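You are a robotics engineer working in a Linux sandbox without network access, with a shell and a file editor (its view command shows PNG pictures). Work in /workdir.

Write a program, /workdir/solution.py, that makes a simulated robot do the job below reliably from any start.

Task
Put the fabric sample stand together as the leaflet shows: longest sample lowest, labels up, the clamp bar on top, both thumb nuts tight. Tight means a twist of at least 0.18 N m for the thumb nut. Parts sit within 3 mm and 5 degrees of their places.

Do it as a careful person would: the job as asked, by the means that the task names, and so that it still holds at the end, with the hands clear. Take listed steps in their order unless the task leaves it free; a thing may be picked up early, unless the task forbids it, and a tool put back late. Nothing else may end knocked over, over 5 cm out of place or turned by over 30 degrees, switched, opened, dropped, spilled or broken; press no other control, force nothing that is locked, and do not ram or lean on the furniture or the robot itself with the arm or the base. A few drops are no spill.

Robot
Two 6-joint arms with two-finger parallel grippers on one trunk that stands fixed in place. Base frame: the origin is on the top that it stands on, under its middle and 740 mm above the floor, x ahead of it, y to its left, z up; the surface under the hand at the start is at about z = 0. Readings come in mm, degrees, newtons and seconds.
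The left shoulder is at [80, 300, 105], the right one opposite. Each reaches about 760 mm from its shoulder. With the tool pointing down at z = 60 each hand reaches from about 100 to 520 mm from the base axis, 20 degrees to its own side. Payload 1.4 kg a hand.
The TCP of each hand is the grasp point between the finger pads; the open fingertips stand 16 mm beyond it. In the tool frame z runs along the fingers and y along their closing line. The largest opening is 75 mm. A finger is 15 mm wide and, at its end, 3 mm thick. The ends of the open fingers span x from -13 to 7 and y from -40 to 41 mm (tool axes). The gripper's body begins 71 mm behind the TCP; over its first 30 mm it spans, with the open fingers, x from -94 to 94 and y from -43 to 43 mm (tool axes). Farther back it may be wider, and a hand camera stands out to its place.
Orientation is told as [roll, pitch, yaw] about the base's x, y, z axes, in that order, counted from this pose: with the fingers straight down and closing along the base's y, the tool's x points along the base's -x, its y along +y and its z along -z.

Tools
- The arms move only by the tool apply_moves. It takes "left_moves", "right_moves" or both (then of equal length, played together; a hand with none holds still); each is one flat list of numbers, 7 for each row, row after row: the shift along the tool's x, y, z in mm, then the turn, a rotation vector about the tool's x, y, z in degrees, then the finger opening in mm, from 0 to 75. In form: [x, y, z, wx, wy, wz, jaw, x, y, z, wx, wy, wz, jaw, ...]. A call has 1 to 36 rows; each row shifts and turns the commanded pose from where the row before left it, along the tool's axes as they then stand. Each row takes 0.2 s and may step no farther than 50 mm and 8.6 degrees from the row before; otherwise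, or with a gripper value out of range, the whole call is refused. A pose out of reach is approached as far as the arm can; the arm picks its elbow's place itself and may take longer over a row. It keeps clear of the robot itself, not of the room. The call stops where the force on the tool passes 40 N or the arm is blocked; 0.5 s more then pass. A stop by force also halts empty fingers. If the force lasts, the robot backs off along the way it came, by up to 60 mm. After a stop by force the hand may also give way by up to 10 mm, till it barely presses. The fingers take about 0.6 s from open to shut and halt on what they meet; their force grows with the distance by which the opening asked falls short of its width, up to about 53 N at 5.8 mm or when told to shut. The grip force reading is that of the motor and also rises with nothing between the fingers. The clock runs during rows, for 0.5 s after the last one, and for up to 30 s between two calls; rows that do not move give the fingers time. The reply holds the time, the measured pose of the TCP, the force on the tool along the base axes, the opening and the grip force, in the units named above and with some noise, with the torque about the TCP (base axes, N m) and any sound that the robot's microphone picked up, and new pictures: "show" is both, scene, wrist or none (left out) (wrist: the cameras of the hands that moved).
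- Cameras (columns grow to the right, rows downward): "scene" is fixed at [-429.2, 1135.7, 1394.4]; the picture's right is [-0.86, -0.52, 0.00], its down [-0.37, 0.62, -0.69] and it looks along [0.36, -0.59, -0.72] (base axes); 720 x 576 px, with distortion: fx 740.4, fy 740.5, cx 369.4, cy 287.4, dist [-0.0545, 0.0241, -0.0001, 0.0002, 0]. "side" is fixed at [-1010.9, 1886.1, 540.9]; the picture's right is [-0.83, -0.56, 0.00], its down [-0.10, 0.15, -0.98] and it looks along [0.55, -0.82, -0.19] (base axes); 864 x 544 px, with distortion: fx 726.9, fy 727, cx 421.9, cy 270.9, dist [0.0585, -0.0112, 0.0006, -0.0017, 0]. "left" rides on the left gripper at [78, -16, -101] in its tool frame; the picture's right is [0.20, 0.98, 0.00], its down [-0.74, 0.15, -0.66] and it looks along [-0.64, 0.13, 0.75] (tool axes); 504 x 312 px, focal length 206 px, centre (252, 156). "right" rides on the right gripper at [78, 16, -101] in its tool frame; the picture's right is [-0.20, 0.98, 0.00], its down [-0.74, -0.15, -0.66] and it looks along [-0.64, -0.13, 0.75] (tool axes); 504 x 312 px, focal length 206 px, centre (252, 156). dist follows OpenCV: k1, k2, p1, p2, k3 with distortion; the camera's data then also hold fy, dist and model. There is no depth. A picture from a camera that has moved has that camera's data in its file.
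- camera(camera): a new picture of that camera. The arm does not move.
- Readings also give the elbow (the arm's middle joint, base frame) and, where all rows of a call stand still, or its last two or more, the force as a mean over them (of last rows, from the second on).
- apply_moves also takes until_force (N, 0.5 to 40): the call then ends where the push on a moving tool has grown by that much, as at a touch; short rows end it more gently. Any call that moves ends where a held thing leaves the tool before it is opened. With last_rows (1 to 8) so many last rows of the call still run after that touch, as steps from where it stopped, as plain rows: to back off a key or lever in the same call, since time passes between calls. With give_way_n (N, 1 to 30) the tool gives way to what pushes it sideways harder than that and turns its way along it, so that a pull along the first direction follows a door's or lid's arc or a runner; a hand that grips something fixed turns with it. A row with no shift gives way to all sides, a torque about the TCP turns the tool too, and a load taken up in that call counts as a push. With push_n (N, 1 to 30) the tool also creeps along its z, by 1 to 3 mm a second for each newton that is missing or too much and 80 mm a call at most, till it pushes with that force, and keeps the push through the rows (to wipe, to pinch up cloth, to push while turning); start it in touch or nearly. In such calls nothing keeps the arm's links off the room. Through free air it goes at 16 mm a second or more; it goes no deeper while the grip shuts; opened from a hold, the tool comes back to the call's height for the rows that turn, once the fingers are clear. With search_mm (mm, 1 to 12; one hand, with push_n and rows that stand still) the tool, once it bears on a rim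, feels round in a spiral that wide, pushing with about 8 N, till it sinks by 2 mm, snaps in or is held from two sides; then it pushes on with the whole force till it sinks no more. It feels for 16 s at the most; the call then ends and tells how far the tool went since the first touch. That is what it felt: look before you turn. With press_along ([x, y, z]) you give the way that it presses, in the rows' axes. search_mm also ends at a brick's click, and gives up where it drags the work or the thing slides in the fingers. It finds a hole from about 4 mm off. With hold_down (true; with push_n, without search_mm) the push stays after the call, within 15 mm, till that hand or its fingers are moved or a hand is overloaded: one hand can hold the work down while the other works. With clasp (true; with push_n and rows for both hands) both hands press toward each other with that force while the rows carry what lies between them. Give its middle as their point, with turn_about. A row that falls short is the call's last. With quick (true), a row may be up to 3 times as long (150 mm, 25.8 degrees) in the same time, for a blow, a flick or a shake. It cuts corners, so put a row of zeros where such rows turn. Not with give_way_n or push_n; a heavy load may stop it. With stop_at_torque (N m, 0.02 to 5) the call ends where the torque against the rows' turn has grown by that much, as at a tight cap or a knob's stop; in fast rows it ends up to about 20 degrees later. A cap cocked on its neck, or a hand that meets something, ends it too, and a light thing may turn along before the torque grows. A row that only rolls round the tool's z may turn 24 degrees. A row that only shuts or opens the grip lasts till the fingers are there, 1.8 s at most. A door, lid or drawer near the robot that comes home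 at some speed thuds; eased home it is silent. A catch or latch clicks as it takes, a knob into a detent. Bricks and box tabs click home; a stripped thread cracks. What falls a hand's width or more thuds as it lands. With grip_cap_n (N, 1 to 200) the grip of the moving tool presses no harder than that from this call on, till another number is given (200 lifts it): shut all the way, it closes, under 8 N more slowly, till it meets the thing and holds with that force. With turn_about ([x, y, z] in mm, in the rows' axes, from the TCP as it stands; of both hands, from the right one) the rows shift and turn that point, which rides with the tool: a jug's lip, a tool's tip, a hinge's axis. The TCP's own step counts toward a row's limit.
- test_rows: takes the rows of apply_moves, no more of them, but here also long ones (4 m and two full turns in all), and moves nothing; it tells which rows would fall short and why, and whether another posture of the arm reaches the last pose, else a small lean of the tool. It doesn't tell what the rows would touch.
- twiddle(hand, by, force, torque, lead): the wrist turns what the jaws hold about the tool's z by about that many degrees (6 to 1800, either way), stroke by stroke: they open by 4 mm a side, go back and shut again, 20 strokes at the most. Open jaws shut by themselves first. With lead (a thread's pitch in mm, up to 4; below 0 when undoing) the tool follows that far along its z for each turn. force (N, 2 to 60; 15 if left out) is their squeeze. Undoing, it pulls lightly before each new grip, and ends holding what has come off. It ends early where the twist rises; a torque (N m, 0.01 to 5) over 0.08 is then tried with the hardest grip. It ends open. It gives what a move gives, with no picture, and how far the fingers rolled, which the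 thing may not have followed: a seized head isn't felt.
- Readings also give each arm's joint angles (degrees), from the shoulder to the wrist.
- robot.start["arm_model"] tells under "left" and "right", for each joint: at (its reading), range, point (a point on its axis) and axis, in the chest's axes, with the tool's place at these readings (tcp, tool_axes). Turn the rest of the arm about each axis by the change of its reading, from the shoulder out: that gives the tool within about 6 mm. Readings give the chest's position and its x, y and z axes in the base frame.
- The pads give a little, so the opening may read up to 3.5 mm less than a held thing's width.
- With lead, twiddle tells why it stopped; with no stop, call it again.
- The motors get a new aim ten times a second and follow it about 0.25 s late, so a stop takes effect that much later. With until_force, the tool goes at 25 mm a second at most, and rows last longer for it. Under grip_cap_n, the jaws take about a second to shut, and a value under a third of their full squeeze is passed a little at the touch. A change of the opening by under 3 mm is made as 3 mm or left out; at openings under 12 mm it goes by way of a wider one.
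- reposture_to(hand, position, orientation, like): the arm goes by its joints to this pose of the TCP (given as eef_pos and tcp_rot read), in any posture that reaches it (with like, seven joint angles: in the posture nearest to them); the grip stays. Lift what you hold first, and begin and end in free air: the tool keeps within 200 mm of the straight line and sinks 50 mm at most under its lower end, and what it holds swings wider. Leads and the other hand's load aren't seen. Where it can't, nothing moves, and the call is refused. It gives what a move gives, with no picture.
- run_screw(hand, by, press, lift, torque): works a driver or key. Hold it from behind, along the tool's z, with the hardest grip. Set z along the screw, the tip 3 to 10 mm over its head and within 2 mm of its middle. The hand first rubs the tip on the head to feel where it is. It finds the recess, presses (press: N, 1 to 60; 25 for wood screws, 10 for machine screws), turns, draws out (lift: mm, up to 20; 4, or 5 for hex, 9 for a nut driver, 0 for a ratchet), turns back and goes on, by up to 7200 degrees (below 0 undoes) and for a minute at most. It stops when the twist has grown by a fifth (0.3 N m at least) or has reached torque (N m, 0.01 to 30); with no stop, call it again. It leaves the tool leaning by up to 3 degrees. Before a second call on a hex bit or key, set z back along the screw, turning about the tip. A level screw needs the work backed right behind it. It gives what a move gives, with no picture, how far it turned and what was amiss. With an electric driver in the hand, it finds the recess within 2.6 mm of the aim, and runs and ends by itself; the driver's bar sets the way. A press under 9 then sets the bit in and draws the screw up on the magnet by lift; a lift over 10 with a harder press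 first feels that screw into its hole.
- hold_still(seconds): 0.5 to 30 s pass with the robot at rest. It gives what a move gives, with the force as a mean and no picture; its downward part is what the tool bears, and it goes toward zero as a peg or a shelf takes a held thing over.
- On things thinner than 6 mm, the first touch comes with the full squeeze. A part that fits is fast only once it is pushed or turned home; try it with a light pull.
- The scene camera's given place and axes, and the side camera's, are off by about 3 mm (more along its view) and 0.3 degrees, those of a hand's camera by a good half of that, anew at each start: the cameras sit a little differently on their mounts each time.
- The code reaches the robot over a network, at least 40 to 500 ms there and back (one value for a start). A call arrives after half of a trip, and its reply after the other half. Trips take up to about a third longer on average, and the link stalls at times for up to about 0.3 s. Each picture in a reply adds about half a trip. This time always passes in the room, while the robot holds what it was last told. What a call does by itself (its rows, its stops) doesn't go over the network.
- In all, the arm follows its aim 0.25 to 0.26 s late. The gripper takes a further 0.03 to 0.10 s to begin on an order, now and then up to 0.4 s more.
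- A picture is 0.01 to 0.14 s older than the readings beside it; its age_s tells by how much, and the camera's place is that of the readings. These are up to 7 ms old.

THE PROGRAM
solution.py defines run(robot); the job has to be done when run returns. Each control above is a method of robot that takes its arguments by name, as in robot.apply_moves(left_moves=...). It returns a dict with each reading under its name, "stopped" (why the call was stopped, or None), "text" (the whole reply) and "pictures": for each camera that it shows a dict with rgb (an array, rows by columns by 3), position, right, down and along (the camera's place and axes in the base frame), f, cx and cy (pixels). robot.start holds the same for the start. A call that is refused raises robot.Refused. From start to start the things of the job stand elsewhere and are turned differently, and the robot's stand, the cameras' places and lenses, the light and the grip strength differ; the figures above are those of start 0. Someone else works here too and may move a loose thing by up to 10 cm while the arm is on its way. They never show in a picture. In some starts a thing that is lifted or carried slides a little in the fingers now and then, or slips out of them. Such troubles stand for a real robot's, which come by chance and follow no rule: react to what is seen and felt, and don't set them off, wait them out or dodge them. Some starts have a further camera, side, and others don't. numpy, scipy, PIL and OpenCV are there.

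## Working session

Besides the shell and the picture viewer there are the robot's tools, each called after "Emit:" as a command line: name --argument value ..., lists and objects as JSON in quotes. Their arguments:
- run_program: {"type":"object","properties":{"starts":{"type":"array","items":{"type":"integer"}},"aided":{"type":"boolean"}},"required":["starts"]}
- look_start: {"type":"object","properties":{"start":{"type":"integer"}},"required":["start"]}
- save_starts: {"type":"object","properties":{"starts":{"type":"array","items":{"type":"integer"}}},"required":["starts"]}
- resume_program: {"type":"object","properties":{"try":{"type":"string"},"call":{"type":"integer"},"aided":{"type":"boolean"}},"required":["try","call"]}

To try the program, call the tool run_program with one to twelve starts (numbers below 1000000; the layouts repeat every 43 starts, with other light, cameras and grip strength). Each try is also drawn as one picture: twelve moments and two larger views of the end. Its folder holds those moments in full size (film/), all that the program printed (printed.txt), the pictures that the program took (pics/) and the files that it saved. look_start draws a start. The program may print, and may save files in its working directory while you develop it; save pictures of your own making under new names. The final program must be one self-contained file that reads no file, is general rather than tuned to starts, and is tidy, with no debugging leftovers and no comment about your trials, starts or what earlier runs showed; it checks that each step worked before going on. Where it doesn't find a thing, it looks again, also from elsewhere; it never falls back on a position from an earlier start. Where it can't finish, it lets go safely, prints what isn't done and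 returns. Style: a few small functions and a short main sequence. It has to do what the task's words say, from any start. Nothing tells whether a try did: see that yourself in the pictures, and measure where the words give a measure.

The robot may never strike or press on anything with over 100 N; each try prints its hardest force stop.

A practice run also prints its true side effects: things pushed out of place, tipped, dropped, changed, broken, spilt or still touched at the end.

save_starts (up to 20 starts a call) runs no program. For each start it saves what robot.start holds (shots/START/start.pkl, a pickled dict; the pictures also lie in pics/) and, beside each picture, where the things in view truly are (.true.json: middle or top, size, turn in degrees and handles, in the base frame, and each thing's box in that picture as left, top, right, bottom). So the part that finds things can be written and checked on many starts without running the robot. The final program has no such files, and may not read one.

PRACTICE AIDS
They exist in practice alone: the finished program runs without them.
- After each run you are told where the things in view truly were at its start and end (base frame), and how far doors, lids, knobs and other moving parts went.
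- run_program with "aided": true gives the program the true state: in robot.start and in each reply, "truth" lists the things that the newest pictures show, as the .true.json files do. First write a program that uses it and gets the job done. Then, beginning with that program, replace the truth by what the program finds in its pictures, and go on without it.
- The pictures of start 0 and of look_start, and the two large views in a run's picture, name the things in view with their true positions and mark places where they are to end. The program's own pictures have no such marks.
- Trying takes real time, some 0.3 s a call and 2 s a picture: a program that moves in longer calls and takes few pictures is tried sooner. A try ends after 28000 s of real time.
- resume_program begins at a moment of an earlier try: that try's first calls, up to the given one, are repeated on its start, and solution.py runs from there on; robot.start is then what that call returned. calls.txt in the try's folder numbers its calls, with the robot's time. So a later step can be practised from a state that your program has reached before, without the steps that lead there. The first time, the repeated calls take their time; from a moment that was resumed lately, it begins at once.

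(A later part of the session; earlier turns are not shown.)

```bash
cd /workdir && cat src/e_plan.py
```

```text
# ---------------------------------------------------------------- room to move

ROOM, CRUISE = 30.0, 140.0
BASE_SIZE = (92, 230, 64)
TABLE = (pose((0, 0, -100)), np.array([2000.0, 2000.0, 100.0]), 0.0)
BELOW_TABLE = (raised(TABLE[0], -12), *TABLE[1:])
LEAFLET_TILT, LEAFLET_SIZE = 29.0, (420.0, 303.0)
FINGER_BALLS = np.array([[-10, 1.5, 14, 2], [5, 1.5, 14, 2], [-10, 4, 2, 5], [2, 4, 2, 5], [-14, 8, -18, 9],
                         [0, 8, -18, 9], [-22, 14, -45, 15], [-2, 14, -45, 15], [-48, 16, -55, 17],
                         [-78, 18, -64, 15]], float)
BODY_BALLS = np.array([[x, y, -86, 15] for x in (-78, -45, -12) for y in (-48, -16, 16, 48)]
                      + [[78, y, -101, 20] for y in (-16, 16)]
                      + [[35, 0, -105, 15], [-44, 0, -130, 38], [-44, 0, -175, 42]], float)
TABLE_SIZE, WALL_BEHIND, WALL_RIGHT = (860.0, 1200.0), 415.0, 595.0
WHOLE_HAND = np.array([[0, 0, -25, 52], [-44, 0, -100, 70], [65, 0, -101, 36], [-44, 0, -175, 45]], float)
POLE_BALLS = np.array([[0, 0, 0, 64], [0, 0, 35, 60], [0, 0, 85, 42], [-160, 0, 600, 40], [-165, 0, 680, 45]]
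                      + [[-0.37 * rise, 0, 110 + rise, 30] for rise in range(0, 460, 40)]
                      + [[-100, y, 660, 55] for y in (-45, 0, 45)], float)


def placed(frames, balls):
    """Balls (x, y, z, radius) carried by frames."""
    middles = apply(frames, balls[:, :3])
    return np.concatenate([middles, np.broadcast_to(balls[:, 3:], middles.shape[:-1] + (1,))], -1)


def part_balls(part):
    rim = part.outline(step=14)[0]
    points = np.r_[rim * (1 - part.size[2] / np.array(part.size)), rim[:len(rim) // 2] * [1, 0, 0]]
    return np.c_[points + UP * part.size[2] / 2, np.full(len(points), part.size[2] / 2)]


def hand_balls(jaw):
    finger = FINGER_BALLS + [0, jaw / 2, 0, 0]
    return np.r_[finger, finger * [1, -1, 1, 1], BODY_BALLS]


def link_balls(side, joints):
    """Balls over the elbow, the forearm and the wrist's motor."""
    points = arm_points(side, joints)
    shares = np.array([[0, 1, 0, 0], [0, 0.7, 0.3, 0], [0, 0.35, 0.65, 0], [0, 0, 1, 0]])
    forearm = points[..., 2, :] - points[..., 1, :]
    motor = points[..., 3, :] + 60 * forearm / norm(forearm, axis=-1, keepdims=True)
    middles = np.concatenate([shares @ points, motor[..., None, :]], -2)
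    radii = np.broadcast_to([[65.0], [65], [50], [42], [45]], middles.shape[:-1] + (1,))
    return np.concatenate([middles, radii], -1)


def arm_balls(side, joints, carried):
    return np.concatenate([placed(forward(side, joints), carried), link_balls(side, joints)], -2)


def whole_arm(side, joints):
    shoulder, elbow = arm_points(side, joints)[:2]
    return np.r_[np.linspace([*shoulder, 56], [*elbow, 38], 7), arm_balls(side, joints, WHOLE_HAND)]


def box(size, frame):
    """An obstacle: the frame of its middle, its half sizes, and a radius that rounds it."""
    return frame @ pose(UP * size[2] / 2), np.array(size) / 2, 0.0


def balls_as_obstacles(balls):
    return [(pose(ball[:3]), np.zeros(3), ball[3]) for ball in balls]


def board(leaflet):
    """The size and frame of the leaflet's board, from the frame of its lower edge."""
    return (4, *LEAFLET_SIZE), leaflet @ pose(turn=rot((0, LEAFLET_TILT, 0)))


def trunk():
    return balls_as_obstacles(POLE_BALLS + [0, 0, 0, 9]) + [box(BASE_SIZE, pose((*base, 0))) for base in BASES.values()]


def limbs(side, postures):
    """What an arm can meet of itself and of the other arm."""
    own_shoulder = [[*BASES[side], 100, 80], [*BASES[side], 170, 45]]
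    return balls_as_obstacles(np.r_[own_shoulder, whole_arm(OTHER[side], postures[OTHER[side]])])


def fixtures(world):
    """The robot's trunk and, once they are known, the walls, the posts and the leaflet."""
    things = trunk()
    if world.bench is not None:
        things += [box((200, 4000, 2000), world.bench @ pose((WALL_BEHIND + 100, 0, -100))),
                   box((4000, 200, 2000), world.bench @ pose((0, -WALL_RIGHT - 100, -100)))]
        things += [box((7, 7, z), world.frame(world.foot) @ pose((x, y, 0))) for x, y, z in POSTS]
    if world.leaflet is not None:
        things += [box(*board(world.leaflet)), box((190, LEAFLET_SIZE[0], 4), world.leaflet @ pose((93, 0, 0)))]
    return things


def obstacles(world, side=None, but=(), postures=None):
    """What the arm on this side has to keep clear of, with the other arm parked or as postures has it."""
    things = fixtures(world) + (limbs(side, postures or world.parked) if side else [])
    return things + [box(part.size, world.frame(part)) for part in world.on("table", "stand") if part not in but]


def clearance(balls, things):
    """The least gap between each set of balls and the obstacles, up to ROOM."""
    middles, gap = balls[..., :3].reshape(-1, 3), np.full(balls[..., 0].size, np.inf)
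    for frame, half, radius in things:
        reach = np.abs(frame[:3, :3]) @ half + radius + balls[..., 3].max() + ROOM
        near = np.flatnonzero(np.abs(middles[:, 0] - frame[0, 3]) < reach[0])
        near = near[(np.abs(middles[near, 1:] - frame[1:3, 3]) < reach[1:]).all(1)]
        beyond = np.abs((middles[near] - frame[:3, 3]) @ frame[:3, :3]) - half
        gap[near] = np.minimum(gap[near], norm(np.maximum(beyond, 0), axis=1) + np.minimum(beyond.max(1), 0) - radius)
    return np.minimum((gap.reshape(balls.shape[:-1]) - balls[..., 3]).min(-1), ROOM)


def parking(world, side):
    """Joints that hold an idle arm folded and swung as far outward as the walls allow."""
    options = FOLDED + np.sign(BASES[side][1]) * np.outer(range(50, -1, -10), SWING)
    return options[clearance(placed(forward(side, options), WHOLE_HAND), fixtures(world)).argmax()]


def strain(joints):
    """A cost that grows toward the ends of the joints' ranges and with a straight elbow."""
    margin = np.minimum(joints - JOINT_LOW, JOINT_HIGH - joints)
    cost = (np.maximum(0, 1 - margin / [15, 15, 40, 10, 15, 15])**2).sum(-1) + (joints[..., 5] / 200)**2
    return np.where(margin.min(-1) < 0, np.inf, cost)


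def rate(side, tools, jaw=None, things=(), rise=20.0):
    """The cost of coming down to these tool poses; endless where one is out of reach or blocked."""
    joints = inverse(side, tools)
    cost = strain(joints) + strain(inverse(side, raised(tools, rise))) / 2
    within = np.isfinite(cost)
    if things and within.any():
        gap = clearance(arm_balls(side, joints[within], hand_balls(jaw)), things)
        cost[within] += np.where(gap < 1, np.inf, 3 * np.maximum(0, 1 - gap / 12)**2)
    return cost


def crowding(world, side, tools, jaw):
    """A cost for poses near the robot's own body, which it keeps clear of by the readings of its motors."""
    joints = inverse(side, inv(world.stand(side)) @ tools)
    balls = arm_balls(side, joints - world.joint_error(side, joints, 0), hand_balls(jaw))
    gap = clearance(balls, trunk() + limbs(side, world.parked))
    return np.where(gap < -3, np.inf, 2 * np.maximum(0, 1 - gap / 15)**2)


def lifted(side, joints, height):
    """Joints with the tool that much higher: straight up as far as is easy, the rest by the shoulder."""
    tool = forward(side, joints)
    rises = np.linspace(0, height, 9)
    straight = inverse(side, np.array([raised(tool, rise) for rise in rises]))
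    best = np.argmin(strain(straight) - rises / 60)
    lever = norm(tool[:2, 3] - BASES[side]) - SHOULDER_OUT
    return (straight[best] if best else joints) - SHOULDER * np.degrees((height - rises[best]) / lever)


def route(world, side, start, goal, carried):
    """Joint values that lead from start to goal with the most room, or None."""
    things = obstacles(world, side, postures=world.postures) + [TABLE]
    leave, arrive = (lifted(side, joints, max(0, CRUISE - forward(side, joints)[2, 3])) for joints in (start, goal))
    paths = [[start, goal], [start, leave, arrive, goal]]
    for reach, (height, lean) in product((200, 290, 380), ((160, 12), (230, 30))):
        hub = inverse(side, tool_pose((*(BASES[side] + [reach, 0]), height), 0, lean))
        first, second = (np.r_[end[0], hub[1:5], end[5]] for end in (start, goal))
        paths += [[start, leave, (first + second) / 2, arrive, goal], [start, leave, first, second, arrive, goal],
                  [start, leave, first, np.r_[first[:5], 0], np.r_[second[:5], 0], second, arrive, goal]]
    costs = []
    for path in paths:
        joints = np.concatenate([np.linspace(here, there, int(norm((there - here) * LEVERS) / 20) + 2)
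                                 for here, there in zip(path, path[1:])])
        gap = clearance(arm_balls(side, joints, carried), things)
        blocked = gap.min() < min(3, gap[0] - 2, gap[-1] - 2)
        costs.append(np.inf if blocked else len(joints) + (20 * (1 - gap / ROOM)**2 + 200 * (1 - gap / ROOM)**5).sum())
        if gap.min() >= min(gap[0], gap[-1]) - 1 and (gap < ROOM).sum() < 8:
            return path[1:]
    return paths[np.argmin(costs)][1:] if np.isfinite(min(costs)) else None


# ---------------------------------------------------------------- grasps and plans

LEANS = (-16, -8, 0, 8, 15, 20, 24, 28, 33, 38)


@dataclass
class Plan:
    """Which arm takes a part how, and whether it mounts it, lays it down or drags it at the target."""
    cost: float
    action: str
    side: str
    grasp: np.ndarray
    target: np.ndarray


def opening(part):
    return part.size[1] + 18


def grasps(part):
    """Tool poses in the part's frame, with their costs for carrying it and for mounting it."""
    if part.kind == "nut":
        yaws, leans = np.array(list(product(range(0, 360, 15), LEANS))).T
        tools = [tool_pose(unit(yaw) * lean / 20, yaw, lean) for yaw, lean in zip(yaws, leans)]
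        return np.array(tools) @ TIP, 0 * leans, ((leans - 12) / 25)**2
    reach = part.size[0] / 2 - 12
    alongs = np.linspace(-reach, reach, int(reach / 6) + 1)
    yaws, alongs, leans = np.array(list(product((0, 180), alongs, LEANS))).T
    tools = [tool_pose((along, 0, 0), yaw, lean) for yaw, along, lean in zip(yaws, alongs, leans)]
    past_hole = alongs * np.cos(np.radians(yaws)) - part.holes[0, 0]
    mounting = (past_hole / 45)**2 + ((leans - 18) / 20)**2
    return np.array(tools) @ TIP, (alongs / 70)**2 + (leans / 60)**2, mounting


def seats(world, part):
    """The frames that are right for the part on the stand, in the foot's frame."""
    mounted = world.on("stand")
    if part.kind == "nut":
        post = POSTS[-1 - sum(other.kind == "nut" for other in mounted)]
        return np.array([planar(*post[:2], yaw, post[2] - NUT_LEAD_IN) for yaw in range(0, 360, 15)])
    height = world.foot.size[2] + 0.6 + sum(other.size[2] for other in mounted)
    along = POSTS[1, 0] - part.holes[1, 0]
    return np.array([planar(along, 0, yaw, height) for yaw in ((0, 180) if part.kind == "bar" else (0,))])


def mounting_costs(world, part, side, tools):
    """For each grasp the cost of mounting the part with it, and the seat that suits it best."""
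    frames = seats(world, part)
    things = obstacles(world, side, but=[part, world.foot] + world.on("stand"))
    seated = world.frame(world.foot) @ frames[:, None] @ tools
    over_posts = raised(seated, POSTS[0, 2] + 15 - frames[0, 2, 3])
    cost = 2 * rate(side, over_posts, rise=8)
    if part.kind != "nut":
        cost += rate(side, seated, opening(part), things, rise=0) / 2
    return cost.min(0), frames[cost.argmin(0)]


def free_spots(world, part):
    """Frames on the table where the part would lie clear of everything."""
    yaws = range(0, 360, 20) if part.kind != "nut" else (0,)
    spots = np.array([planar(*spot) for spot in product(range(140, 520, 25), range(-475, 500, 25), yaws)])
    corners = apply(spots, np.array(list(product((-0.5, 0.5), (-0.5, 0.5), (0,)))) * part.size)
    on_table = (np.abs(apply(inv(world.bench), corners)[..., :2]) < np.array(TABLE_SIZE) / 2 - 50).all((1, 2))
    spots, things = spots[on_table & (corners[..., 0].min(-1) > 60)], obstacles(world, but=[part])
    if world.foot.where == "lost":
        things.append(box(np.add(world.foot.size, [150, 150, 0]), world.frame(world.foot)))
    spots = spots[clearance(placed(spots, np.array([[0, 0, 4, part.size[1] / 2]])), things) > 10]
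    return spots[clearance(placed(spots, part_balls(part)), things) > 14]


def transfers(world, part, tools, pick, mount):
    """Plans that lay the part on a free spot from which it can be mounted."""
    spots, things = free_spots(world, part), {side: obstacles(world, side, but=[part]) for side in BASES}

    def cheapest(costs, check_room):
        best = {side: np.argsort(costs[side])[:14] for side in BASES}
        totals = np.hstack([costs[side][best[side]] + rate(side, spots[:, None] @ tools[best[side]], opening(part),
                                                           things[side] if check_room else ()) for side in BASES])
        choices = [(side, tools[index]) for side in BASES for index in best[side]]
        return totals.min(1), [choices[k] for k in totals.argmin(1)]

    if len(spots):
        spots = spots[np.argsort(cheapest(pick, False)[0] + np.minimum(cheapest(mount, False)[0], 20))[:250]]
        (laying, choices), taking = cheapest(pick, True), cheapest(mount, True)[0]
        for spot, cost, choice in zip(spots, 2.5 + laying + np.minimum(taking, 20), choices):
            yield Plan(cost, "lay", *choice, spot)


def drags(world, part):
    """Plans that press the shut fingers on the part and draw it toward an arm."""
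    frame, balls = world.frame(part), part_balls(part)
    spots, swings = [(np.zeros(3), 0)], range(-90, 91, 30)
    if part.kind != "nut":
        rim, swings = part.outline(step=30)[0], (0,)
        spots = [(spot, risk) for inset, risk in ((14, 0), (7, 1.5))
                 for spot in rim * (1 - np.array([2, 2, 0]) * inset / part.size)]
    hands = np.array([tool_pose((0, 0, 0), swing, lean) @ planar(-5 * (roll == 0), 0, roll) @ TIP
                      for lean, swing, roll in product((15, 25, 35, 42, 48, 54), swings, (0, -90, 90))])
    for side, (spot, risk) in product(BASES, spots):
        point = apply(frame, [spot + UP * part.size[2]])[0]
        things, outward = obstacles(world, side, but=[part]), point - [*BASES[side], point[2]]
        tools = pose(point, rot(UP * heading(outward))) @ hands
        cost = rate(side, tools, 0, things + [TABLE], rise=0) + crowding(world, side, tools, 0) + reluctance(part, tools)
        cost += risk + 1 + hands[:, 2, 2]
        least_gap = min(8, clearance(placed(frame, balls), things) - 1)
        for veer in (0, -20, 20) if np.isfinite(cost.min()) else ():
            for way in np.arange(30, norm(outward) - 380, 30):
                shift = pose(-way * unit(heading(outward) + veer))
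                if clearance(placed(shift @ frame, balls), things) < least_gap:
                    break
                total = cost + rate(side, shift @ tools, 0, things + [TABLE]) + abs(veer) / 40
                yield Plan(9 + total.min() + (norm(outward) - way - 380) / 40, "drag", side,
                           inv(frame) @ tools[total.argmin()], shift @ frame)


def reluctance(part, tools):
    """A cost for tool poses like those that have been tried on the part in vain."""
    return sum(2 * np.exp(-(norm(tools[:, :3, 3] - tried[:3, 3], axis=1) / 25)**2
                          - (norm(tools[:, :3, :3] - tried[:3, :3], axis=(1, 2)) / 0.6)**2) for tried in part.tried)


def plan_for(world, part):
    """The best plan that mounts the part or brings it nearer to that, or None."""
    tools, carrying, mounting = grasps(part)
    picks, plans, pick, mount = world.frame(part) @ tools, [], {}, {}
    for side in BASES:
        pick[side] = rate(side, raised(picks, 3 * part.fallen), opening(part), obstacles(world, side, [part]) + [BELOW_TABLE])
        pick[side] += carrying + reluctance(part, picks) + crowding(world, side, picks, opening(part))
        cost, seat = mounting_costs(world, part, side, tools)
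        total, mount[side] = pick[side] + cost + mounting, carrying + cost + mounting
        plans.append(Plan(total.min(), "mount", side, tools[total.argmin()], seat[total.argmin()]))
    if min(plan.cost for plan in plans) > 3.5:
        plans += transfers(world, part, tools, pick, mount)
    if min(plan.cost for plan in plans) > 9 and world.height(part) < 14:
        plans += drags(world, part)
    best = min(plans, key=lambda plan: plan.cost)
    return best if np.isfinite(best.cost) else None
```

```bash
cd /workdir && cat src/g_find.py src/i_job.py
```

```text
# ---------------------------------------------------------------- finding things

CELL = 3.0
CELLS = np.stack(np.meshgrid(np.arange(-150, 1000, CELL), np.arange(-850, 850, CELL), [0], indexing="ij"), -1)[:, :, 0]
CUBE = np.array(list(product((-1, 1), repeat=3)))


def hide_robot(world, view):
    """Mask the arms, the pole and the leaflet."""
    view.cover_balls(POLE_BALLS)
    for side, base in BASES.items():
        view.cover(CUBE * [40, 104, 4] + [*base, 4])
        if side != view.name:
            view.cover_balls(np.r_[[[*base, 40, 50]], whole_arm(side, world.postures[side])])
    if world.leaflet is not None:
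        frame, half, _ = box(*board(world.leaflet))
        view.cover(apply(frame, CUBE * half))


def top_view(world, view, height):
    """The view seen from above, in parts of the table's colour, and where that is known."""
    points = CELLS + UP * height
    rays = view.camera[:3, 3] - points
    known = view.shows(points) & (rays[..., 2] > 0.3 * norm(rays, axis=-1))
    if world.bench is not None:
        known &= (np.abs(apply(inv(world.bench), points)[..., :2]) < np.array(TABLE_SIZE) / 2 - 10).all(-1)
    else:
        known &= (points[..., 0] > 100) & (norm(points[..., :2] - [250, 0], axis=-1) < 450)
    colours = view.sample(view.project(points)[0])**(1 / GAMMA)
    return colours / table_colour(colours, known), known


def table_colour(colours, known):
    """The colour that the bare table has around each cell."""
    small, known = colours[::4, ::4], known[::4, ::4]
    if known.sum() < 30:
        return 1.0
    bright = small[known].sum(1) > np.percentile(small[known].sum(1), 30)
    table = np.median(small[known][bright], axis=0)
    for tolerance in (0.12, 0.06, 0.04):
        bare = known * np.exp(-(norm(tint(small**GAMMA) - tint(table**GAMMA), axis=-1) / tolerance)**4)
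        weight = cv2.GaussianBlur(bare, (0, 0), 7)[..., None]
        table = (cv2.GaussianBlur(small * bare[..., None], (0, 0), 7) + 0.01 * table) / (weight + 0.01)
    return cv2.resize(table, colours.shape[1::-1]) + 1e-3


def likeness(part, colours):
    """From 1 for the part's own colour down to 0."""
    own = tint(np.array(part.colour)**GAMMA)
    scale = 0.05 + (0.35 if part.kind == "nut" else 0.16) * norm(own)
    return 1 / (1 + (norm((tint(colours**GAMMA) - own) * [0.7, 1, 1], axis=-1) / scale)**4)


def candidates(world, view, part, base, blockers):
    """Frames at this height where the view has a patch of the part's colour and shape, the best first."""
    colours, known = top_view(world, view, base + (8.5 if part.kind == "nut" else part.size[2]))
    like = (likeness(part, cv2.GaussianBlur(colours, (0, 0), 0.8)) - 0.5) * known
    cells = 2 * np.argwhere(cv2.blur(like, (5, 5))[::2, ::2] > (0.0 if part.kind != "nut" else 0.01))
    cells = cells[cv2.blur(like, (31, 31))[tuple(cells.T)] != 0]
    for size, frame in blockers:
        if frame[2, 3] + size[2] > base + 7:
            cells = cells[(np.abs(apply(inv(frame), CELLS[tuple(cells.T)])[:, :2]) > np.array(size[:2]) / 2 + 5).any(1)]
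    rim, normals = part.outline(step=16)
    yaws = heading(world.frame(part)[:3, 0]) + (np.arange(-88, 90, 4) if part.kind != "nut" else np.zeros(1))
    scores = np.zeros((len(yaws), len(cells)), np.float32)
    for score, yaw in zip(scores, yaws):
        for sign, points in ((1, rim - 6 * normals), (-1, rim + 7 * normals)):
            steps = np.int32((apply(planar(0, 0, yaw), points)[:, :2] / CELL).round()) @ [like.shape[1], 1]
            score += sign * like.take(cells @ [like.shape[1], 1] + steps[:, None], mode="wrap").mean(0)
    best, places = scores.max(0), CELLS[tuple(cells.T)]
    for _ in range(4):
        if len(best) and best.max() > {"foot": 0.4, "nut": 0.6}.get(part.kind, 0.27):
            index = best.argmax()
            yield planar(*places[index, :2], yaws[scores[:, index].argmax()], base)
            best[norm(places - places[index], axis=1) < 30] = 0


def find(world, view, part, blockers):
    """The frame at which the view shows the part, or None."""
    bases = range(0, 100, 15) if part.fallen else [world.height(part) * (part.where == "stand")]
    spread, radii = (FALL_ERROR, (10, 8, 6, 4, 3)) if part.fallen else (FIND_ERROR, (6, 4, 3))
    for frame in (frame for base in bases for frame in candidates(world, view, part, base, blockers)):
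        frame = fit_frame(view, part, frame, frame, spread, radii, blockers, holes=False)
        if part.kind != "nut":
            turns = np.array([0, 180] if part.kind == "sample" and part.where != "stand" else [0])
            frames = frame @ np.array([planar(along, 0, turn) for along in np.arange(-60, 61, 1.5) for turn in turns])
            scores = agreement(view, part, frames, blockers).reshape(-1, len(turns))
            frame = frames[(cv2.blur(scores, (1, 3)) - turns / 900).argmax()]
        frame = fit_frame(view, part, frame, frame, spread, (4, 3, 2, 2), blockers)
        count, share = support(view, part, frame, blockers)
        behind = [2 * apply(frame, [UP * part.size[2] / 2])[0] - view.camera[:3, 3]]
        twin = any(size == part.size and crosses_box(view.camera[:3, 3], behind, size, other) for size, other in blockers)
        if share > 0.5 and count > 0.5 * len(part.outline()[0]) and not twin:
            needed = 0.5 if part.kind == "foot" or part.faint else 1.4 if part.where == "stand" else 1.6
            if part.kind == "nut" or agreement(view, part, frame[None], blockers) > needed:
                return frame
    return None


def locate(world, view, part, confirmed):
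    """Search the view for the part, or for the foot by the top of its stack; return whether it is now on the map."""
    if part.where == "stand":
        return False
    mark, stand = world.top if part is world.foot else part, [world.foot] + world.on("stand")
    rivals = (world.on("table") if part.kind == "nut" else confirmed) + world.on("stand")
    frame = find(world, view, mark, [(other.size, world.frame(other)) for other in rivals
                                     if other not in (stand if part is world.foot else [part])])
    if frame is None:
        return False
    before = world.state.copy(), world.covariance.copy(), part.where
    world.sight(view, part, frame @ inv(world.frame(mark)) @ world.frame(part))
    if world.confirm(view, [mark]):
        return True
    world.state, world.covariance, part.where = before
    world.aim_view(view)
    return False


def observe(world, view):
    """Bring the map up to date with the view; return the parts that it shows."""
    hide_robot(world, view)
    confirmed = []
    for part in world.in_view(view):
        if part.kind != "nut" and world.doubt(view, part) > 5 and locate(world, view, part, confirmed):
            confirmed.append(part)
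    pixels_per_mm = {part: view.picture["f"] / view.project(world.frame(part)[:3, 3])[1] for part in world.in_view(view)}
    sure = [part for part, scale in pixels_per_mm.items()
            if part not in confirmed and world.doubt(view, part) < (min(8 * scale, 12) if part.kind == "nut" else 12)]
    confirmed += world.confirm(view, sure)
    for part in world.in_view(view) + world.on("lost"):
        if part not in confirmed and locate(world, view, part, confirmed):
            confirmed.append(part)
    for part in confirmed:
        for seat in world.frame(world.foot) @ seats(world, part) if part.fallen else ():
            if norm(twist_between(seat, world.frame(part))[:3]) < 3.5:
                world.place(part, seat, "stand", 1.0)
    return confirmed


def leaflet_scores(views, frames):
    """For frames of the leaflet's lower edge: how clearly the views show a bright board there."""
    width, height = LEAFLET_SIZE
    rim, normals = Part("board", "board", (width, height, 0), None).outline(step=30)
    upright = pose(turn=rot((0, LEAFLET_TILT, 0)) @ [[0, 0, 1], [1, 0, 0], [0, 1, 0]]) @ pose((0, height / 2, 0))
    points, scores = apply(frames @ upright, np.r_[rim - 5 * normals, rim + 5 * normals]), 0
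    for view in views:
        inside, outside = np.split(view.sample(view.project(points)[0]).sum(-1) + 0.01, 2, axis=1)
        seen = np.logical_and(*np.split(view.shows(points), 2, axis=1))
        scores += (np.clip(np.log(inside / outside) / 0.3, -0.5, 1) * seen).sum(1)
    return scores


def find_leaflet(world, views):
    """The frame of the lower edge of the leaflet, which stands behind the foot, or None."""
    best = world.bench @ pose((210, 0, 0))
    for steps, counts in (((8, 8, 3), (5, 16, 5)), ((2, 2, 0.7), (4, 4, 4))):
        grid = product(*(step * np.arange(-count, count + 1) for step, count in zip(steps, counts)))
        frames = best @ np.array([planar(*entry) for entry in grid])
        scores = leaflet_scores(views, frames)
        best = frames[scores.argmax()]
    return best if scores.max() > 45 else None
# ---------------------------------------------------------------- the job

NEAR_LOOKOUTS = [(25, 200, 15), (0, 190, 10), (55, 230, 12)]
FAR_LOOKOUTS = [(90, 190, 10), (-25, 200, 15), (-60, 190, 10), (-5, 300, 15), (35, 320, 20), (75, 300, 15),
                (-40, 320, 20), (0, 400, 28)]


class Job:
    """The two arms at work on one stand."""

    def __init__(self, robot):
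        self.robot, self.world = robot, World(robot.start)
        self.arms = {side: Arm(robot, self.world, side) for side in BASES}
        self.arm = None

    def use(self, side):
        if self.arm is not self.arms[side]:
            self.arm = self.arms[side]
            self.arm.sync()
        return self.arm

    def park(self, side):
        if norm(self.arms[side].joints - self.world.parked[side]) > 8:
            self.use(side).travel(self.world.parked[side])

    def call(self, side):
        """The arm on this side, with the other one out of its way."""
        self.park(OTHER[side])
        return self.use(side)

    def overview(self):
        view = self.world.view("scene", self.robot.camera(camera="scene")["pictures"]["scene"])
        observe(self.world, view)
        return view

    def look_from(self, side, joints):
        arm = self.call(side)
        arm.jaw = 75.0
        arm.travel(joints)
        view = arm.look()
        observe(self.world, view)
        return [view, self.overview()]

    def survey(self):
        """Find the foot, and by it the walls and the leaflet, without reaching out."""
        world, views = self.world, [self.overview()]
        for side in BASES:
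            self.park(side)
        views.append(self.overview())
        for entry in NEAR_LOOKOUTS:
            for side in BASES:
                views += self.look_from(side, lookout(side, *entry))
            if world.foot.where == "table":
                world.bench = world.frame(world.foot)
                world.leaflet = find_leaflet(world, views)
                if world.leaflet is not None:
                    break
        else:
            raise Trouble("the foot or the leaflet is nowhere to be seen")
        for part, view in product(world.on("table"), views):
            if crosses_box(view.camera[:3, 3], world.frame(part)[None, :3, 3], *board(world.leaflet)):
                part.where = "lost"
        world.parked = {side: parking(world, side) for side in BASES}
        self.overview()

    def search(self, parts):
        """Look from one place after another, near where they were last seen first, till these parts are found."""
        world = self.world
        places = [(side, lookout(side, *entry)) for entry in NEAR_LOOKOUTS + FAR_LOOKOUTS for side in BASES]
        places = [(side, joints) for side, joints in places
                  if clearance(arm_balls(side, joints, hand_balls(75)), obstacles(world, side)) > 15]
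        while places and (lost := [part for part in parts if part.where == "lost"]):
            misses = [norm(forward(*place)[:2, 3] - world.frame(lost[0])[:2, 3]) for place in places]
            self.attempt(self.look_from, *places.pop(np.argmin(misses)))

    def attempt(self, step, *arguments):
        """Try a step; if it goes wrong, get the hand free and empty. Return what the step returns, or None."""
        try:
            return step(*arguments)
        except (Trouble, self.robot.Refused) as trouble:
            print(trouble)
        for _ in range(3):
            with suppress(Trouble, self.robot.Refused):
                return recover(self.arm)
        raise Trouble(f"the {self.arm.side} arm can't get free")

    def advance(self, part):
        """Mount the part, or bring it to where it can be mounted from."""
        plan = plan_for(self.world, part)
        if plan is None:
            part.where = "lost"
            raise Trouble(f"neither arm can get at the {part.name}")
        arm = self.call(plan.side)
        if plan.action == "drag":
            return drag(arm, part, plan.grasp, plan.target)
        take(arm, part, plan.grasp)
        (mount if plan.action == "mount" else lay)(arm, plan.target)

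    def fasten(self, nut):
        centre = self.world.frame(nut)[:3, 3]
        side = min(BASES, key=lambda side: strain(stroke_path(self.arms[side], centre)).max() + (side != self.arm.side))
        tighten(self.call(side), nut)

    def assemble(self, part):
        """Go on till the part is on the stand, and a nut tight."""
        foot = self.world.foot
        for _ in range(16):
            self.search([foot, part])
            if "lost" not in (foot.where, part.where):
                self.attempt(self.fasten if part.where == "stand" else self.advance, part)
            if part.done:
                return
        raise Trouble(f"the {part.name} can't be fitted")


def lookout(side, swing, reach, lean):
    """Joints that hold the hand's camera over the table; swing counts toward the other arm."""
    yaw = swing if side == "right" else -swing
    return inverse(side, tool_pose([*BASES[side], 190] + reach * unit(yaw), yaw, lean))


def run(robot):
    job = Job(robot)
    parts = job.world.parts[1:]
    try:
        job.survey()
        job.search(parts)
        for part in parts:
            job.assemble(part)
        print("The stand is put together and both thumb nuts are tight.")
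    except (Trouble, robot.Refused) as trouble:
        print(f"Not finished: {trouble}. Still to be fitted:", ", ".join(part.name for part in parts if not part.done))
    with suppress(Trouble):
        job.attempt(job.park, job.arm.side)
```

```bash
cd /workdir && cat src/h_skills.py x/dev.py x/exp_lower.py
```

```text
# ---------------------------------------------------------------- skills

STROKE, TIGHT, PRESS = 45.0, 0.35, 5.0


def fingertips(tool):
    """The level frame between the fingertips, with y along their closing line."""
    return pose(apply(tool, [FINGERTIP * UP])[0], rot((0, 0, heading(tool[:3, 1]) - 90)))


def borne_out(view, part, frame, slack):
    """Whether the view has a part in the hand at frame: its holes, or a nut's rims, within slack."""
    if part.kind == "nut":
        return (np.abs(match_edges(view, part, frame, [], 3)[2]) < slack + 0.5).sum() > 8
    misses = [min(norm(np.diff(pair, axis=0)), norm(np.diff(view.project(pair)[0], axis=0)))
              for pair in match_holes(view, part, frame, [])]
    share = support(view, part, frame, [])[1]
    return np.mean(misses) < slack and share > 0.45 if misses else share > 0.8


def held_frame(view, part, expected, spread):
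    """Where the view has the part that should be in the hand about there, or None."""
    tips = fingertips(view.tool)
    for scale, radii in ((1, (4, 3, 2, 2)), (3, (16, 12, 8, 5, 3, 2, 2))):
        frame = fit_frame(view, part, expected, tips, scale * spread, radii)
        if borne_out(view, part, frame, 1.5):
            return frame
    return None


def see(arm):
    """Look from the hand, check what it holds, and return the parts that show on the table."""
    view, part = arm.look(), arm.part
    if part:
        frame = view.tool @ arm.hold
        if not borne_out(view, part, frame, 0.7):
            frame = held_frame(view, part, frame, SLIP_ERROR)
        if frame is None:
            raise Trouble(f"the {part.name} doesn't show in the hand as it should")
        arm.hold = inv(view.tool) @ frame
        rim, normals = part.outline()
        view.cover(apply(frame, np.r_[rim + normals, rim + normals + UP * part.size[2]]))
    return observe(arm.world, view)


def approach(arm, part, grasp):
    """Bring the hand over its place on the part, by sight, and return that place."""
    world = arm.world
    for height in (90, 32):
        expected = world.frame(part) @ grasp
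        arm.travel(arm.above(expected, height))
        seen = part in see(arm)
        if part.where != "table" or norm(twist_between(expected, world.frame(part) @ grasp)) > 15:
            raise Trouble(f"the {part.name} has been moved")
    if not seen:
        part.where = "lost"
        raise Trouble(f"the {part.name} isn't where it was")
    target = world.frame(part) @ grasp
    for _ in range(3):
        arm.hover(raised(target, part.size[2] + 7))
        if norm(twist_between(target, arm.tool)[:2]) < 2.5:
            break
    return target


def take(arm, part, grasp):
    """Grip the part with the fingertips on the table, and lift it."""
    arm.jaw = opening(part)
    part.tried += (arm.world.frame(part) @ grasp,)
    target = approach(arm, part, grasp)
    arm.line(raised(target, 2 if part.kind == "nut" else -3), spacing=5)
    if arm.tool[2, 3] > target[2, 3] + part.size[2] * 0.4 + 3.3:
        raise Trouble(f"the fingers didn't get down beside the {part.name}")
    arm.grip(0)
    view = arm.look()
    tips, lying = fingertips(view.tool), arm.world.frame(part)
    aside = tips[:3, 1] * (tips[:3, 1] @ (target - view.tool)[:3, 3])
    frame = held_frame(view, part, pose(-aside) @ lying, GRIP_ERROR)
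    if frame is None or not arm.grips(part):
        raise Trouble(f"the fingers didn't close on the {part.name} as they should")
    arm.part, arm.hold, part.where, part.tried = part, inv(view.tool) @ frame, "hand", ()
    arm.rise(max(40, POSTS[0, 2] + 20 - frame[2, 3]) if frame[2, 3] > 14 else 40)
    part.fallen = False


def let_go(arm, frame, where, spread):
    part, arm.part = arm.part, None
    arm.world.place(part, frame, where, spread)
    arm.grip(opening(part) + 2)


def lay(arm, spot):
    """Put the part in the hand down on the table."""
    arm.travel(arm.above(spot @ inv(arm.hold), 40))
    with suppress(Trouble):
        see(arm)
    if np.isinf(strain(arm.solve(spot @ inv(arm.hold)))):
        raise Trouble(f"the {arm.part.name} can't be laid down there as it is held")
    arm.line(raised(spot, 12) @ inv(arm.hold))
    arm.line(raised(spot, -6) @ inv(arm.hold), spacing=5)
    let_go(arm, arm.load, "table", 4.0)
    arm.rise(40)


def drag(arm, part, grasp, spot):
    """Press the shut fingers on the part and draw it toward the spot."""
    arm.jaw = 0.0
    part.tried += (arm.world.frame(part) @ grasp,)
    start = approach(arm, part, grasp)
    shift = twist_between(arm.world.frame(part), spot) * [1, 1, 0, 0, 0, 0]
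    arm.move([arm.pressing(start, PRESS)], step=5, rest=2)
    arm.move([arm.pressing(nudged(start, shift * share), PRESS) for share in np.linspace(0, 1, 9)], step=10)
    arm.world.place(part, arm.tool @ inv(grasp), spread=25.0)
    arm.rise(40)


def line_up(arm, seat):
    """Measure the stand and the part in the hand from beside the posts; return the part's frame on their tops."""
    world = arm.world
    on_top, choice = raised(seat, POSTS[0, 2] - seat[2, 3]), np.arange(6) // 2 / 4
    for _ in range(4):
        foot = world.frame(world.foot)
        stations = np.array([foot @ pose((-back, aside, 16)) @ on_top @ inv(arm.hold)
                             for back, aside in product((0, 25, 50), (-105, 105))])
        best = np.argmin(choice + rate(arm.side, stations, 0, obstacles(world, arm.side), rise=0))
        arm.travel(arm.solve(stations[best]))
        if not any(part is world.foot or part.where == "stand" for part in see(arm)):
            choice[best % 2::2] += 1
            choice[best] += 5
        elif norm(twist_between(foot, world.frame(world.foot))) < 10:
            return world.frame(world.foot) @ on_top
    world.foot.where = "lost"
    raise Trouble("the foot isn't where it was")


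def offset(arm, top):
    """How far the holes of the part in the hand are from the tops of the posts."""
    anchor = np.zeros((1, 3)) if arm.part.kind == "nut" else arm.part.holes * [1, 1, 0]
    return (apply(arm.load, anchor) - apply(top, anchor)).mean(0)


def tap(arm, top, aim):
    """Let the part down on the posts at this offset; return where it met them and how low it got."""
    for _ in range(4):
        arm.hover(pose((*aim, 10)) @ top @ inv(arm.hold))
        over = offset(arm, top)
        if norm(over[:2] - aim) < 1.3 and abs(twist_between(top, arm.load)[5]) < 0.7:
            break
    arm.dip(over[2] + 11)
    return np.r_[over[:2], offset(arm, top)[2]]


def thread(arm, top, doubt, taps):
    """Tap the part where its holes most likely lie over the posts till it sinks; return its frame at their tops."""
    steps = np.arange(-7, 7.1, 0.25)
    grid = np.stack(np.meshgrid(steps, steps), -1)
    chance = np.exp(-0.5 * (grid**2).sum(-1) / doubt**2)
    rim = tap(arm, top, 6 * arm.tool[:2, 1])[2]
    for _ in range(taps):
        best = np.unravel_index(cv2.GaussianBlur(chance, (0, 0), 2).argmax(), chance.shape)
        *spot, height = tap(arm, top, grid[best])
        if height < rim - 3.5:
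            return pose((*offset(arm, top)[:2], rim)) @ top
        chance *= 1 - 0.85 * np.exp(-(norm(grid - spot, axis=-1) / 0.9)**4)
        rim += (height - rim) / 4
    return None


def lower(arm, top, depth):
    """Let the part down the posts, with a wiggle that takes it past the steps below their threads."""
    hole, phase = top @ pose(arm.part.holes[0] * [1, 1, 0]), np.linspace(0, 2 * np.pi, 33)[1:, None]
    grasp = inv(hole) @ top @ inv(arm.hold)
    wiggle = np.sin(phase * [2, 3, 0, 0, 0, 4]) * [2.2, 2.2, 0, 0, 0, 3] - (8 + 1.6 * phase) * np.eye(6)[2]
    for _ in range(6):
        arm.move(arm.solve(np.array([nudged(hole, twist) for twist in wiggle]) @ grasp))
        arm.line(raised(hole, -23) @ grasp, spacing=6)
        if offset(arm, top)[2] < -16:
            arm.line(raised(hole, -depth - 3) @ grasp, spacing=6)
            if offset(arm, top)[2] < 9 - depth:
                return
            break
        arm.line(raised(hole, -5) @ grasp)
    raise Trouble(f"the {arm.part.name} sticks on the posts")


def mount(arm, seat):
    """Thread the part in the hand onto the posts and let it down to its seat."""
    world, part, depth = arm.world, arm.part, POSTS[0, 2] - seat[2, 3]
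    for doubt, taps in ((1.3, 10), (2.2, 20), (3.5, 30)):
        top = line_up(arm, seat)
        arm.line(raised(top, 20) @ inv(arm.hold))
        top = thread(arm, top, doubt, taps)
        if top is not None:
            break
        arm.rise(25)
    else:
        raise Trouble(f"the {part.name} didn't go onto the posts")
    if part.kind != "nut":
        lower(arm, top, depth)
    let_go(arm, world.frame(world.foot) @ seat, "stand", 1.0)
    arm.line(raised(arm.tool, depth + 15))


def stroke_path(arm, centre):
    """Joints that turn the hand clockwise about a nut, with the lean that is easiest."""
    ahead, options = heading(centre[:2] - BASES[arm.side]), []
    for lean in (12, 16, 20, 24, 28, 32):
        tools = [planar(*centre[:2], ahead + angle, centre[2]) @ tool_pose((lean / 12, 0, 0), 0, lean) @ TIP
                 for angle in np.linspace(STROKE, -STROKE, 13)]
        options.append(arm.solve(np.array(tools)))
    return min(options, key=lambda joints: strain(joints).max() + norm(joints[0, 4]) / 40)


def tighten(arm, nut):
    """Turn the nut down stroke by stroke till it resists; its twist is read four times in each stroke."""
    arm.jaw = 44.0
    arm.travel(lifted(arm.side, stroke_path(arm, arm.world.frame(nut)[:3, 3])[0], 35))
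    see(arm)
    for stroke in range(45):
        centre = arm.world.frame(nut)[:3, 3] + 5 * UP
        path = stroke_path(arm, centre)
        arm.move(path[::-1] if stroke else path[:1])
        arm.grip(0)
        if not arm.grips(nut):
            nut.where = "lost"
            raise Trouble(f"the {nut.name} isn't on its post")
        for quarter in np.split(stroke_path(arm, centre - 3 * UP)[1:], 4):
            arm.move(quarter, rest=0)
            nut.tight = arm.sensed("moment")[2] > TIGHT
            if nut.tight:
                arm.grip(44)
                return arm.rise(30)
        arm.grip(44)
        arm.world.state[nut.slot][2] = max(arm.world.height(nut) - 0.25, POSTS[0, 2] - 12)
    raise Trouble(f"the {nut.name} doesn't get tight")


def recover(arm):
    """Get the hand into free air, and lay down what it still holds."""
    world, part = arm.world, arm.part
    if part and arm.sensed("width") < part.size[1] - 8:
        part.fallen = True
        world.place(part, arm.load, "lost")
        arm.part = part = None
    if part is None and arm.jaw == 0:
        arm.grip(min(arm.sensed("width") + 18, 75))
    arm.rise(np.clip(CRUISE - arm.tool[2, 3], 5, 40 if part is None else 100))
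    arm.sync()
    if part:
        spots = free_spots(world, part)
        cost = rate(arm.side, spots @ inv(arm.hold), opening(part), obstacles(world, arm.side))
        lay(arm, spots[np.argmin(cost + norm(spots[:, :2, 3] - arm.load[:2, 3], axis=1) / 300)])
# development hooks: logging around the skills
import sys;sys.path.insert(0,'/workdir')
import lib,pickle,time,traceback
from devlog import Logged
np.set_printoptions(precision=1,suppress=True,linewidth=200)
R=None;T0=time.time();JOB=[]
def true_of(part):
    for e in R.log[::-1][:3]:
        if 'truth' in e['reply']:
            return [(t['centre'],t['yaw'],t['tilt']) for t in e['reply']['truth'] if t['size'][1]==part.size[0] or part.kind=='nut' and 'nut' in t['name']]
    return ''
def hook(name,after=None,before=None,owner=None):
    f=getattr(owner,name) if owner else globals()[name]
    def g(*a,**k):
        if before: before(*a,**k)
        r=f(*a,**k)
        if after: after(r,*a,**k)
        return r
    setattr(owner,name,g) if owner else globals().__setitem__(name,g)
def xyz(F): return np.r_[F[:3,3],heading(F[:3,0])]
LAST={}
def seen(r,w,v):
    it=[(p,w.frame(p)) for p in w.on('table','stand')]+([LAST.pop('held')] if 'held' in LAST else [])
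    cv2.imwrite(f'd{R.n:04d}.jpg',lib.draw(v,it,1 if v.name=='scene' else 2,True)[...,::-1])
    t=twist_between(LAST['cam'],v.camera)
    R.say('  obs',v.name,f'dcam {norm(t[:3]):.1f} {norm(t[3:]):.1f}',' '.join(p.name[:4]+('' if p in r else '?') for p in w.parts if p in r or p in w.in_view(v)),'| lost',' '.join(p.name[:4] for p in w.on('lost')))
hook('observe',seen,lambda w,v:(LAST.update(cam=v.camera),lib.dump_view(w,v,f'o{R.n:04d}.pkl')))
_fit=fit_frame
def fit_frame(*a,**k):
    LAST['fit']=r=_fit(*a,**k);return r
def held(r,v,p,h,sp):
    F=LAST['fit'];LAST['held']=(p,F)
    R.say('  held' if r is not None else '  HELD-BAD','d',(np.kron(np.eye(2),fingertips(v.tool)[:3,:3].T)@twist_between(h,F)),np.round(support(v,p,F,[]),2),'holes',len(match_holes(v,p,F,[])),'tip',apply(inv(F)@v.tool,[[0,0,16]])[0],'load',xyz(F),true_of(p))
    if r is None: cv2.imwrite(f'd{R.n:04d}.jpg',lib.draw(v,[LAST.pop('held')],2,True)[...,::-1])
hook('held_frame',held,lambda v,p,h,sp:lib.dump_view(JOB[0].world,v,f'h{R.n:04d}.pkl',part=JOB[0].world.parts.index(p),expected=h))
hook('place',None,lambda w,p,F,where='table',spread=15.:spread==60 and p.where!='lost' and R.say('  REPLACE',p.name,twist_between(w.frame(p),F)),owner=World)
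hook('plan_for',lambda r,w,p:R.say(f'PLAN t={time.time()-T0:.0f}',p.name,xyz(w.frame(p)),r and (r.action,r.side,round(float(r.cost),1),xyz(r.grasp@inv(TIP)),round(np.degrees(np.arccos(-r.grasp[2,2]))),xyz(r.target))))
hook('tap',lambda r,a,top,aim:R.say('  tap',np.array(aim),r,'hov z',round(LAST['hz'],1),'rot',twist_between(top,a.load)[3:],'F',a.sensed('ft_force')))
hook('thread',lambda r,a,top,*k:R.say(' threaded',a.side,a.part.name,r if r is None else (r-top)[:3,3],'q',a.joints,'load',xyz(a.load),true_of(a.part)))
hook('approach',lambda r,a,p,g:R.say(' over',twist_between(r,a.tool),xyz(a.world.frame(p)),true_of(p)))
hook('grip',lambda r,a,j,**k:j or R.say('  grip',a.sensed('width'),a.sensed('finger_force'),'tip',apply(a.tool,[[0,0,16]])[0],'F',a.sensed('ft_force'),'M',a.sensed('moment')),lambda a,j,**k:j and R.say('  open M',a.sensed('moment'),a.sensed('ft_force'),a.sensed('width')),owner=Arm)
hook('let_go',None,lambda a,F,*k:R.say(' let go',xyz(a.load),xyz(F),true_of(a.part)))
hook('find_leaflet',lambda r,w,v:R.say('LEAFLET',r is not None and xyz(r),'foot',xyz(w.bench)))
hook('dip',None,lambda a,d:LAST.update(hz=d-11),owner=Arm)
hook('__init__',lambda r,j,rb:JOB.append(j),owner=Job)
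LIMIT=2700
def keep(j,*a):
    if time.time()-T0>LIMIT or R.troubles>14: raise RuntimeError('dev limit')
    w=j.world;pickle.dump(dict(n=R.n,world={k:v for k,v in vars(w).items() if k not in('parts','foot')},parts=[vars(p) for p in w.parts],arm=j.arm and j.arm.side,
      arms={s:{**{k:v for k,v in vars(a).items() if k not in('robot','world','part','reply')},'part':a.part and w.parts.index(a.part)} for s,a in j.arms.items()}),open(f'ck{R.n:04d}.pkl','wb'))
hook('attempt',None,keep,owner=Job)
_init=Trouble.__init__
def _t(s,*a): _init(s,*a);R.troubles+=1;R.say('TROUBLE',*a)
Trouble.__init__=_t
def restore(j,f):
    d=pickle.load(open(f,'rb'));w=j.world;vars(w).update(d['world'])
    for p,v in zip(w.parts,d['parts']): vars(p).update({k:x for k,x in v.items() if k not in('size','colour')})
    for s,v in d['arms'].items(): vars(j.arms[s]).update(v);j.arms[s].part=v['part'] and w.parts[v['part']]
    j.arm=d['arm'] and j.arms[d['arm']];R.n=d['n']
main=run
def run(robot):
    global R
    R=Logged(robot);R.troubles=0
    try: main(R)
    except Exception: R.say(traceback.format_exc());print(traceback.format_exc()[-600:])
    finally:
        R.say(f'END t={time.time()-T0:.0f} clock',R.log[-1]['reply'].get('clock'),[(s,JOB[0].world.state[JOB[0].world.slots[s]][:6]) for s in BASES]);R.dump()
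RNG=np.random.default_rng(1)
_lower=lower
COUNT=[0]
def lower(arm,top,depth):
    part=arm.part
    hole=top@pose(part.holes[0]*[1,1,0]);back=inv(hole)@top@inv(arm.hold)
    def truth():
        t=true_of(part);return (t[0][0][2],t[0][2]) if t else (0,0)
    for k in range(16):
        m=k%4
        if m==0: bias=RNG.normal(0,[0.7,0.7,0,0,0,0.6])
        H=nudged(hole,bias)
        arm.line(raised(H,-5)@back,spacing=6)
        z0=truth()
        t=np.linspace(0,1,33)[1:]
        if m:
            a,b=[None,(1.5,2.0),(0,2.5),(2.5,3.0)][m]
            tw=np.c_[a*np.sin(4*np.pi*t),a*np.sin(6*np.pi*t),-8-10*t,0*t,0*t,b*np.sin(8*np.pi*t)]
            arm.move(arm.solve(np.array([nudged(H,x)@back for x in tw])))
            z1=truth()
        else: z1=z0
        arm.line(raised(H,-23)@back,spacing=6)
        R.say('LOW',part.name[:4],m,int(offset(arm,top)[2]<-16),round(offset(arm,top)[2],1),z0,z1,truth(),arm.sensed('ft_force'),arm.sensed('moment'),[ (t['centre'],t['yaw']) for t in R.log[-1]['reply']['truth'] if t['size'][1]==280])
    arm.line(raised(top,-5)@inv(arm.hold),spacing=6)
    COUNT[0]+=1
    if COUNT[0]>=3: raise RuntimeError('done')
    _lower(arm,top,depth)
```

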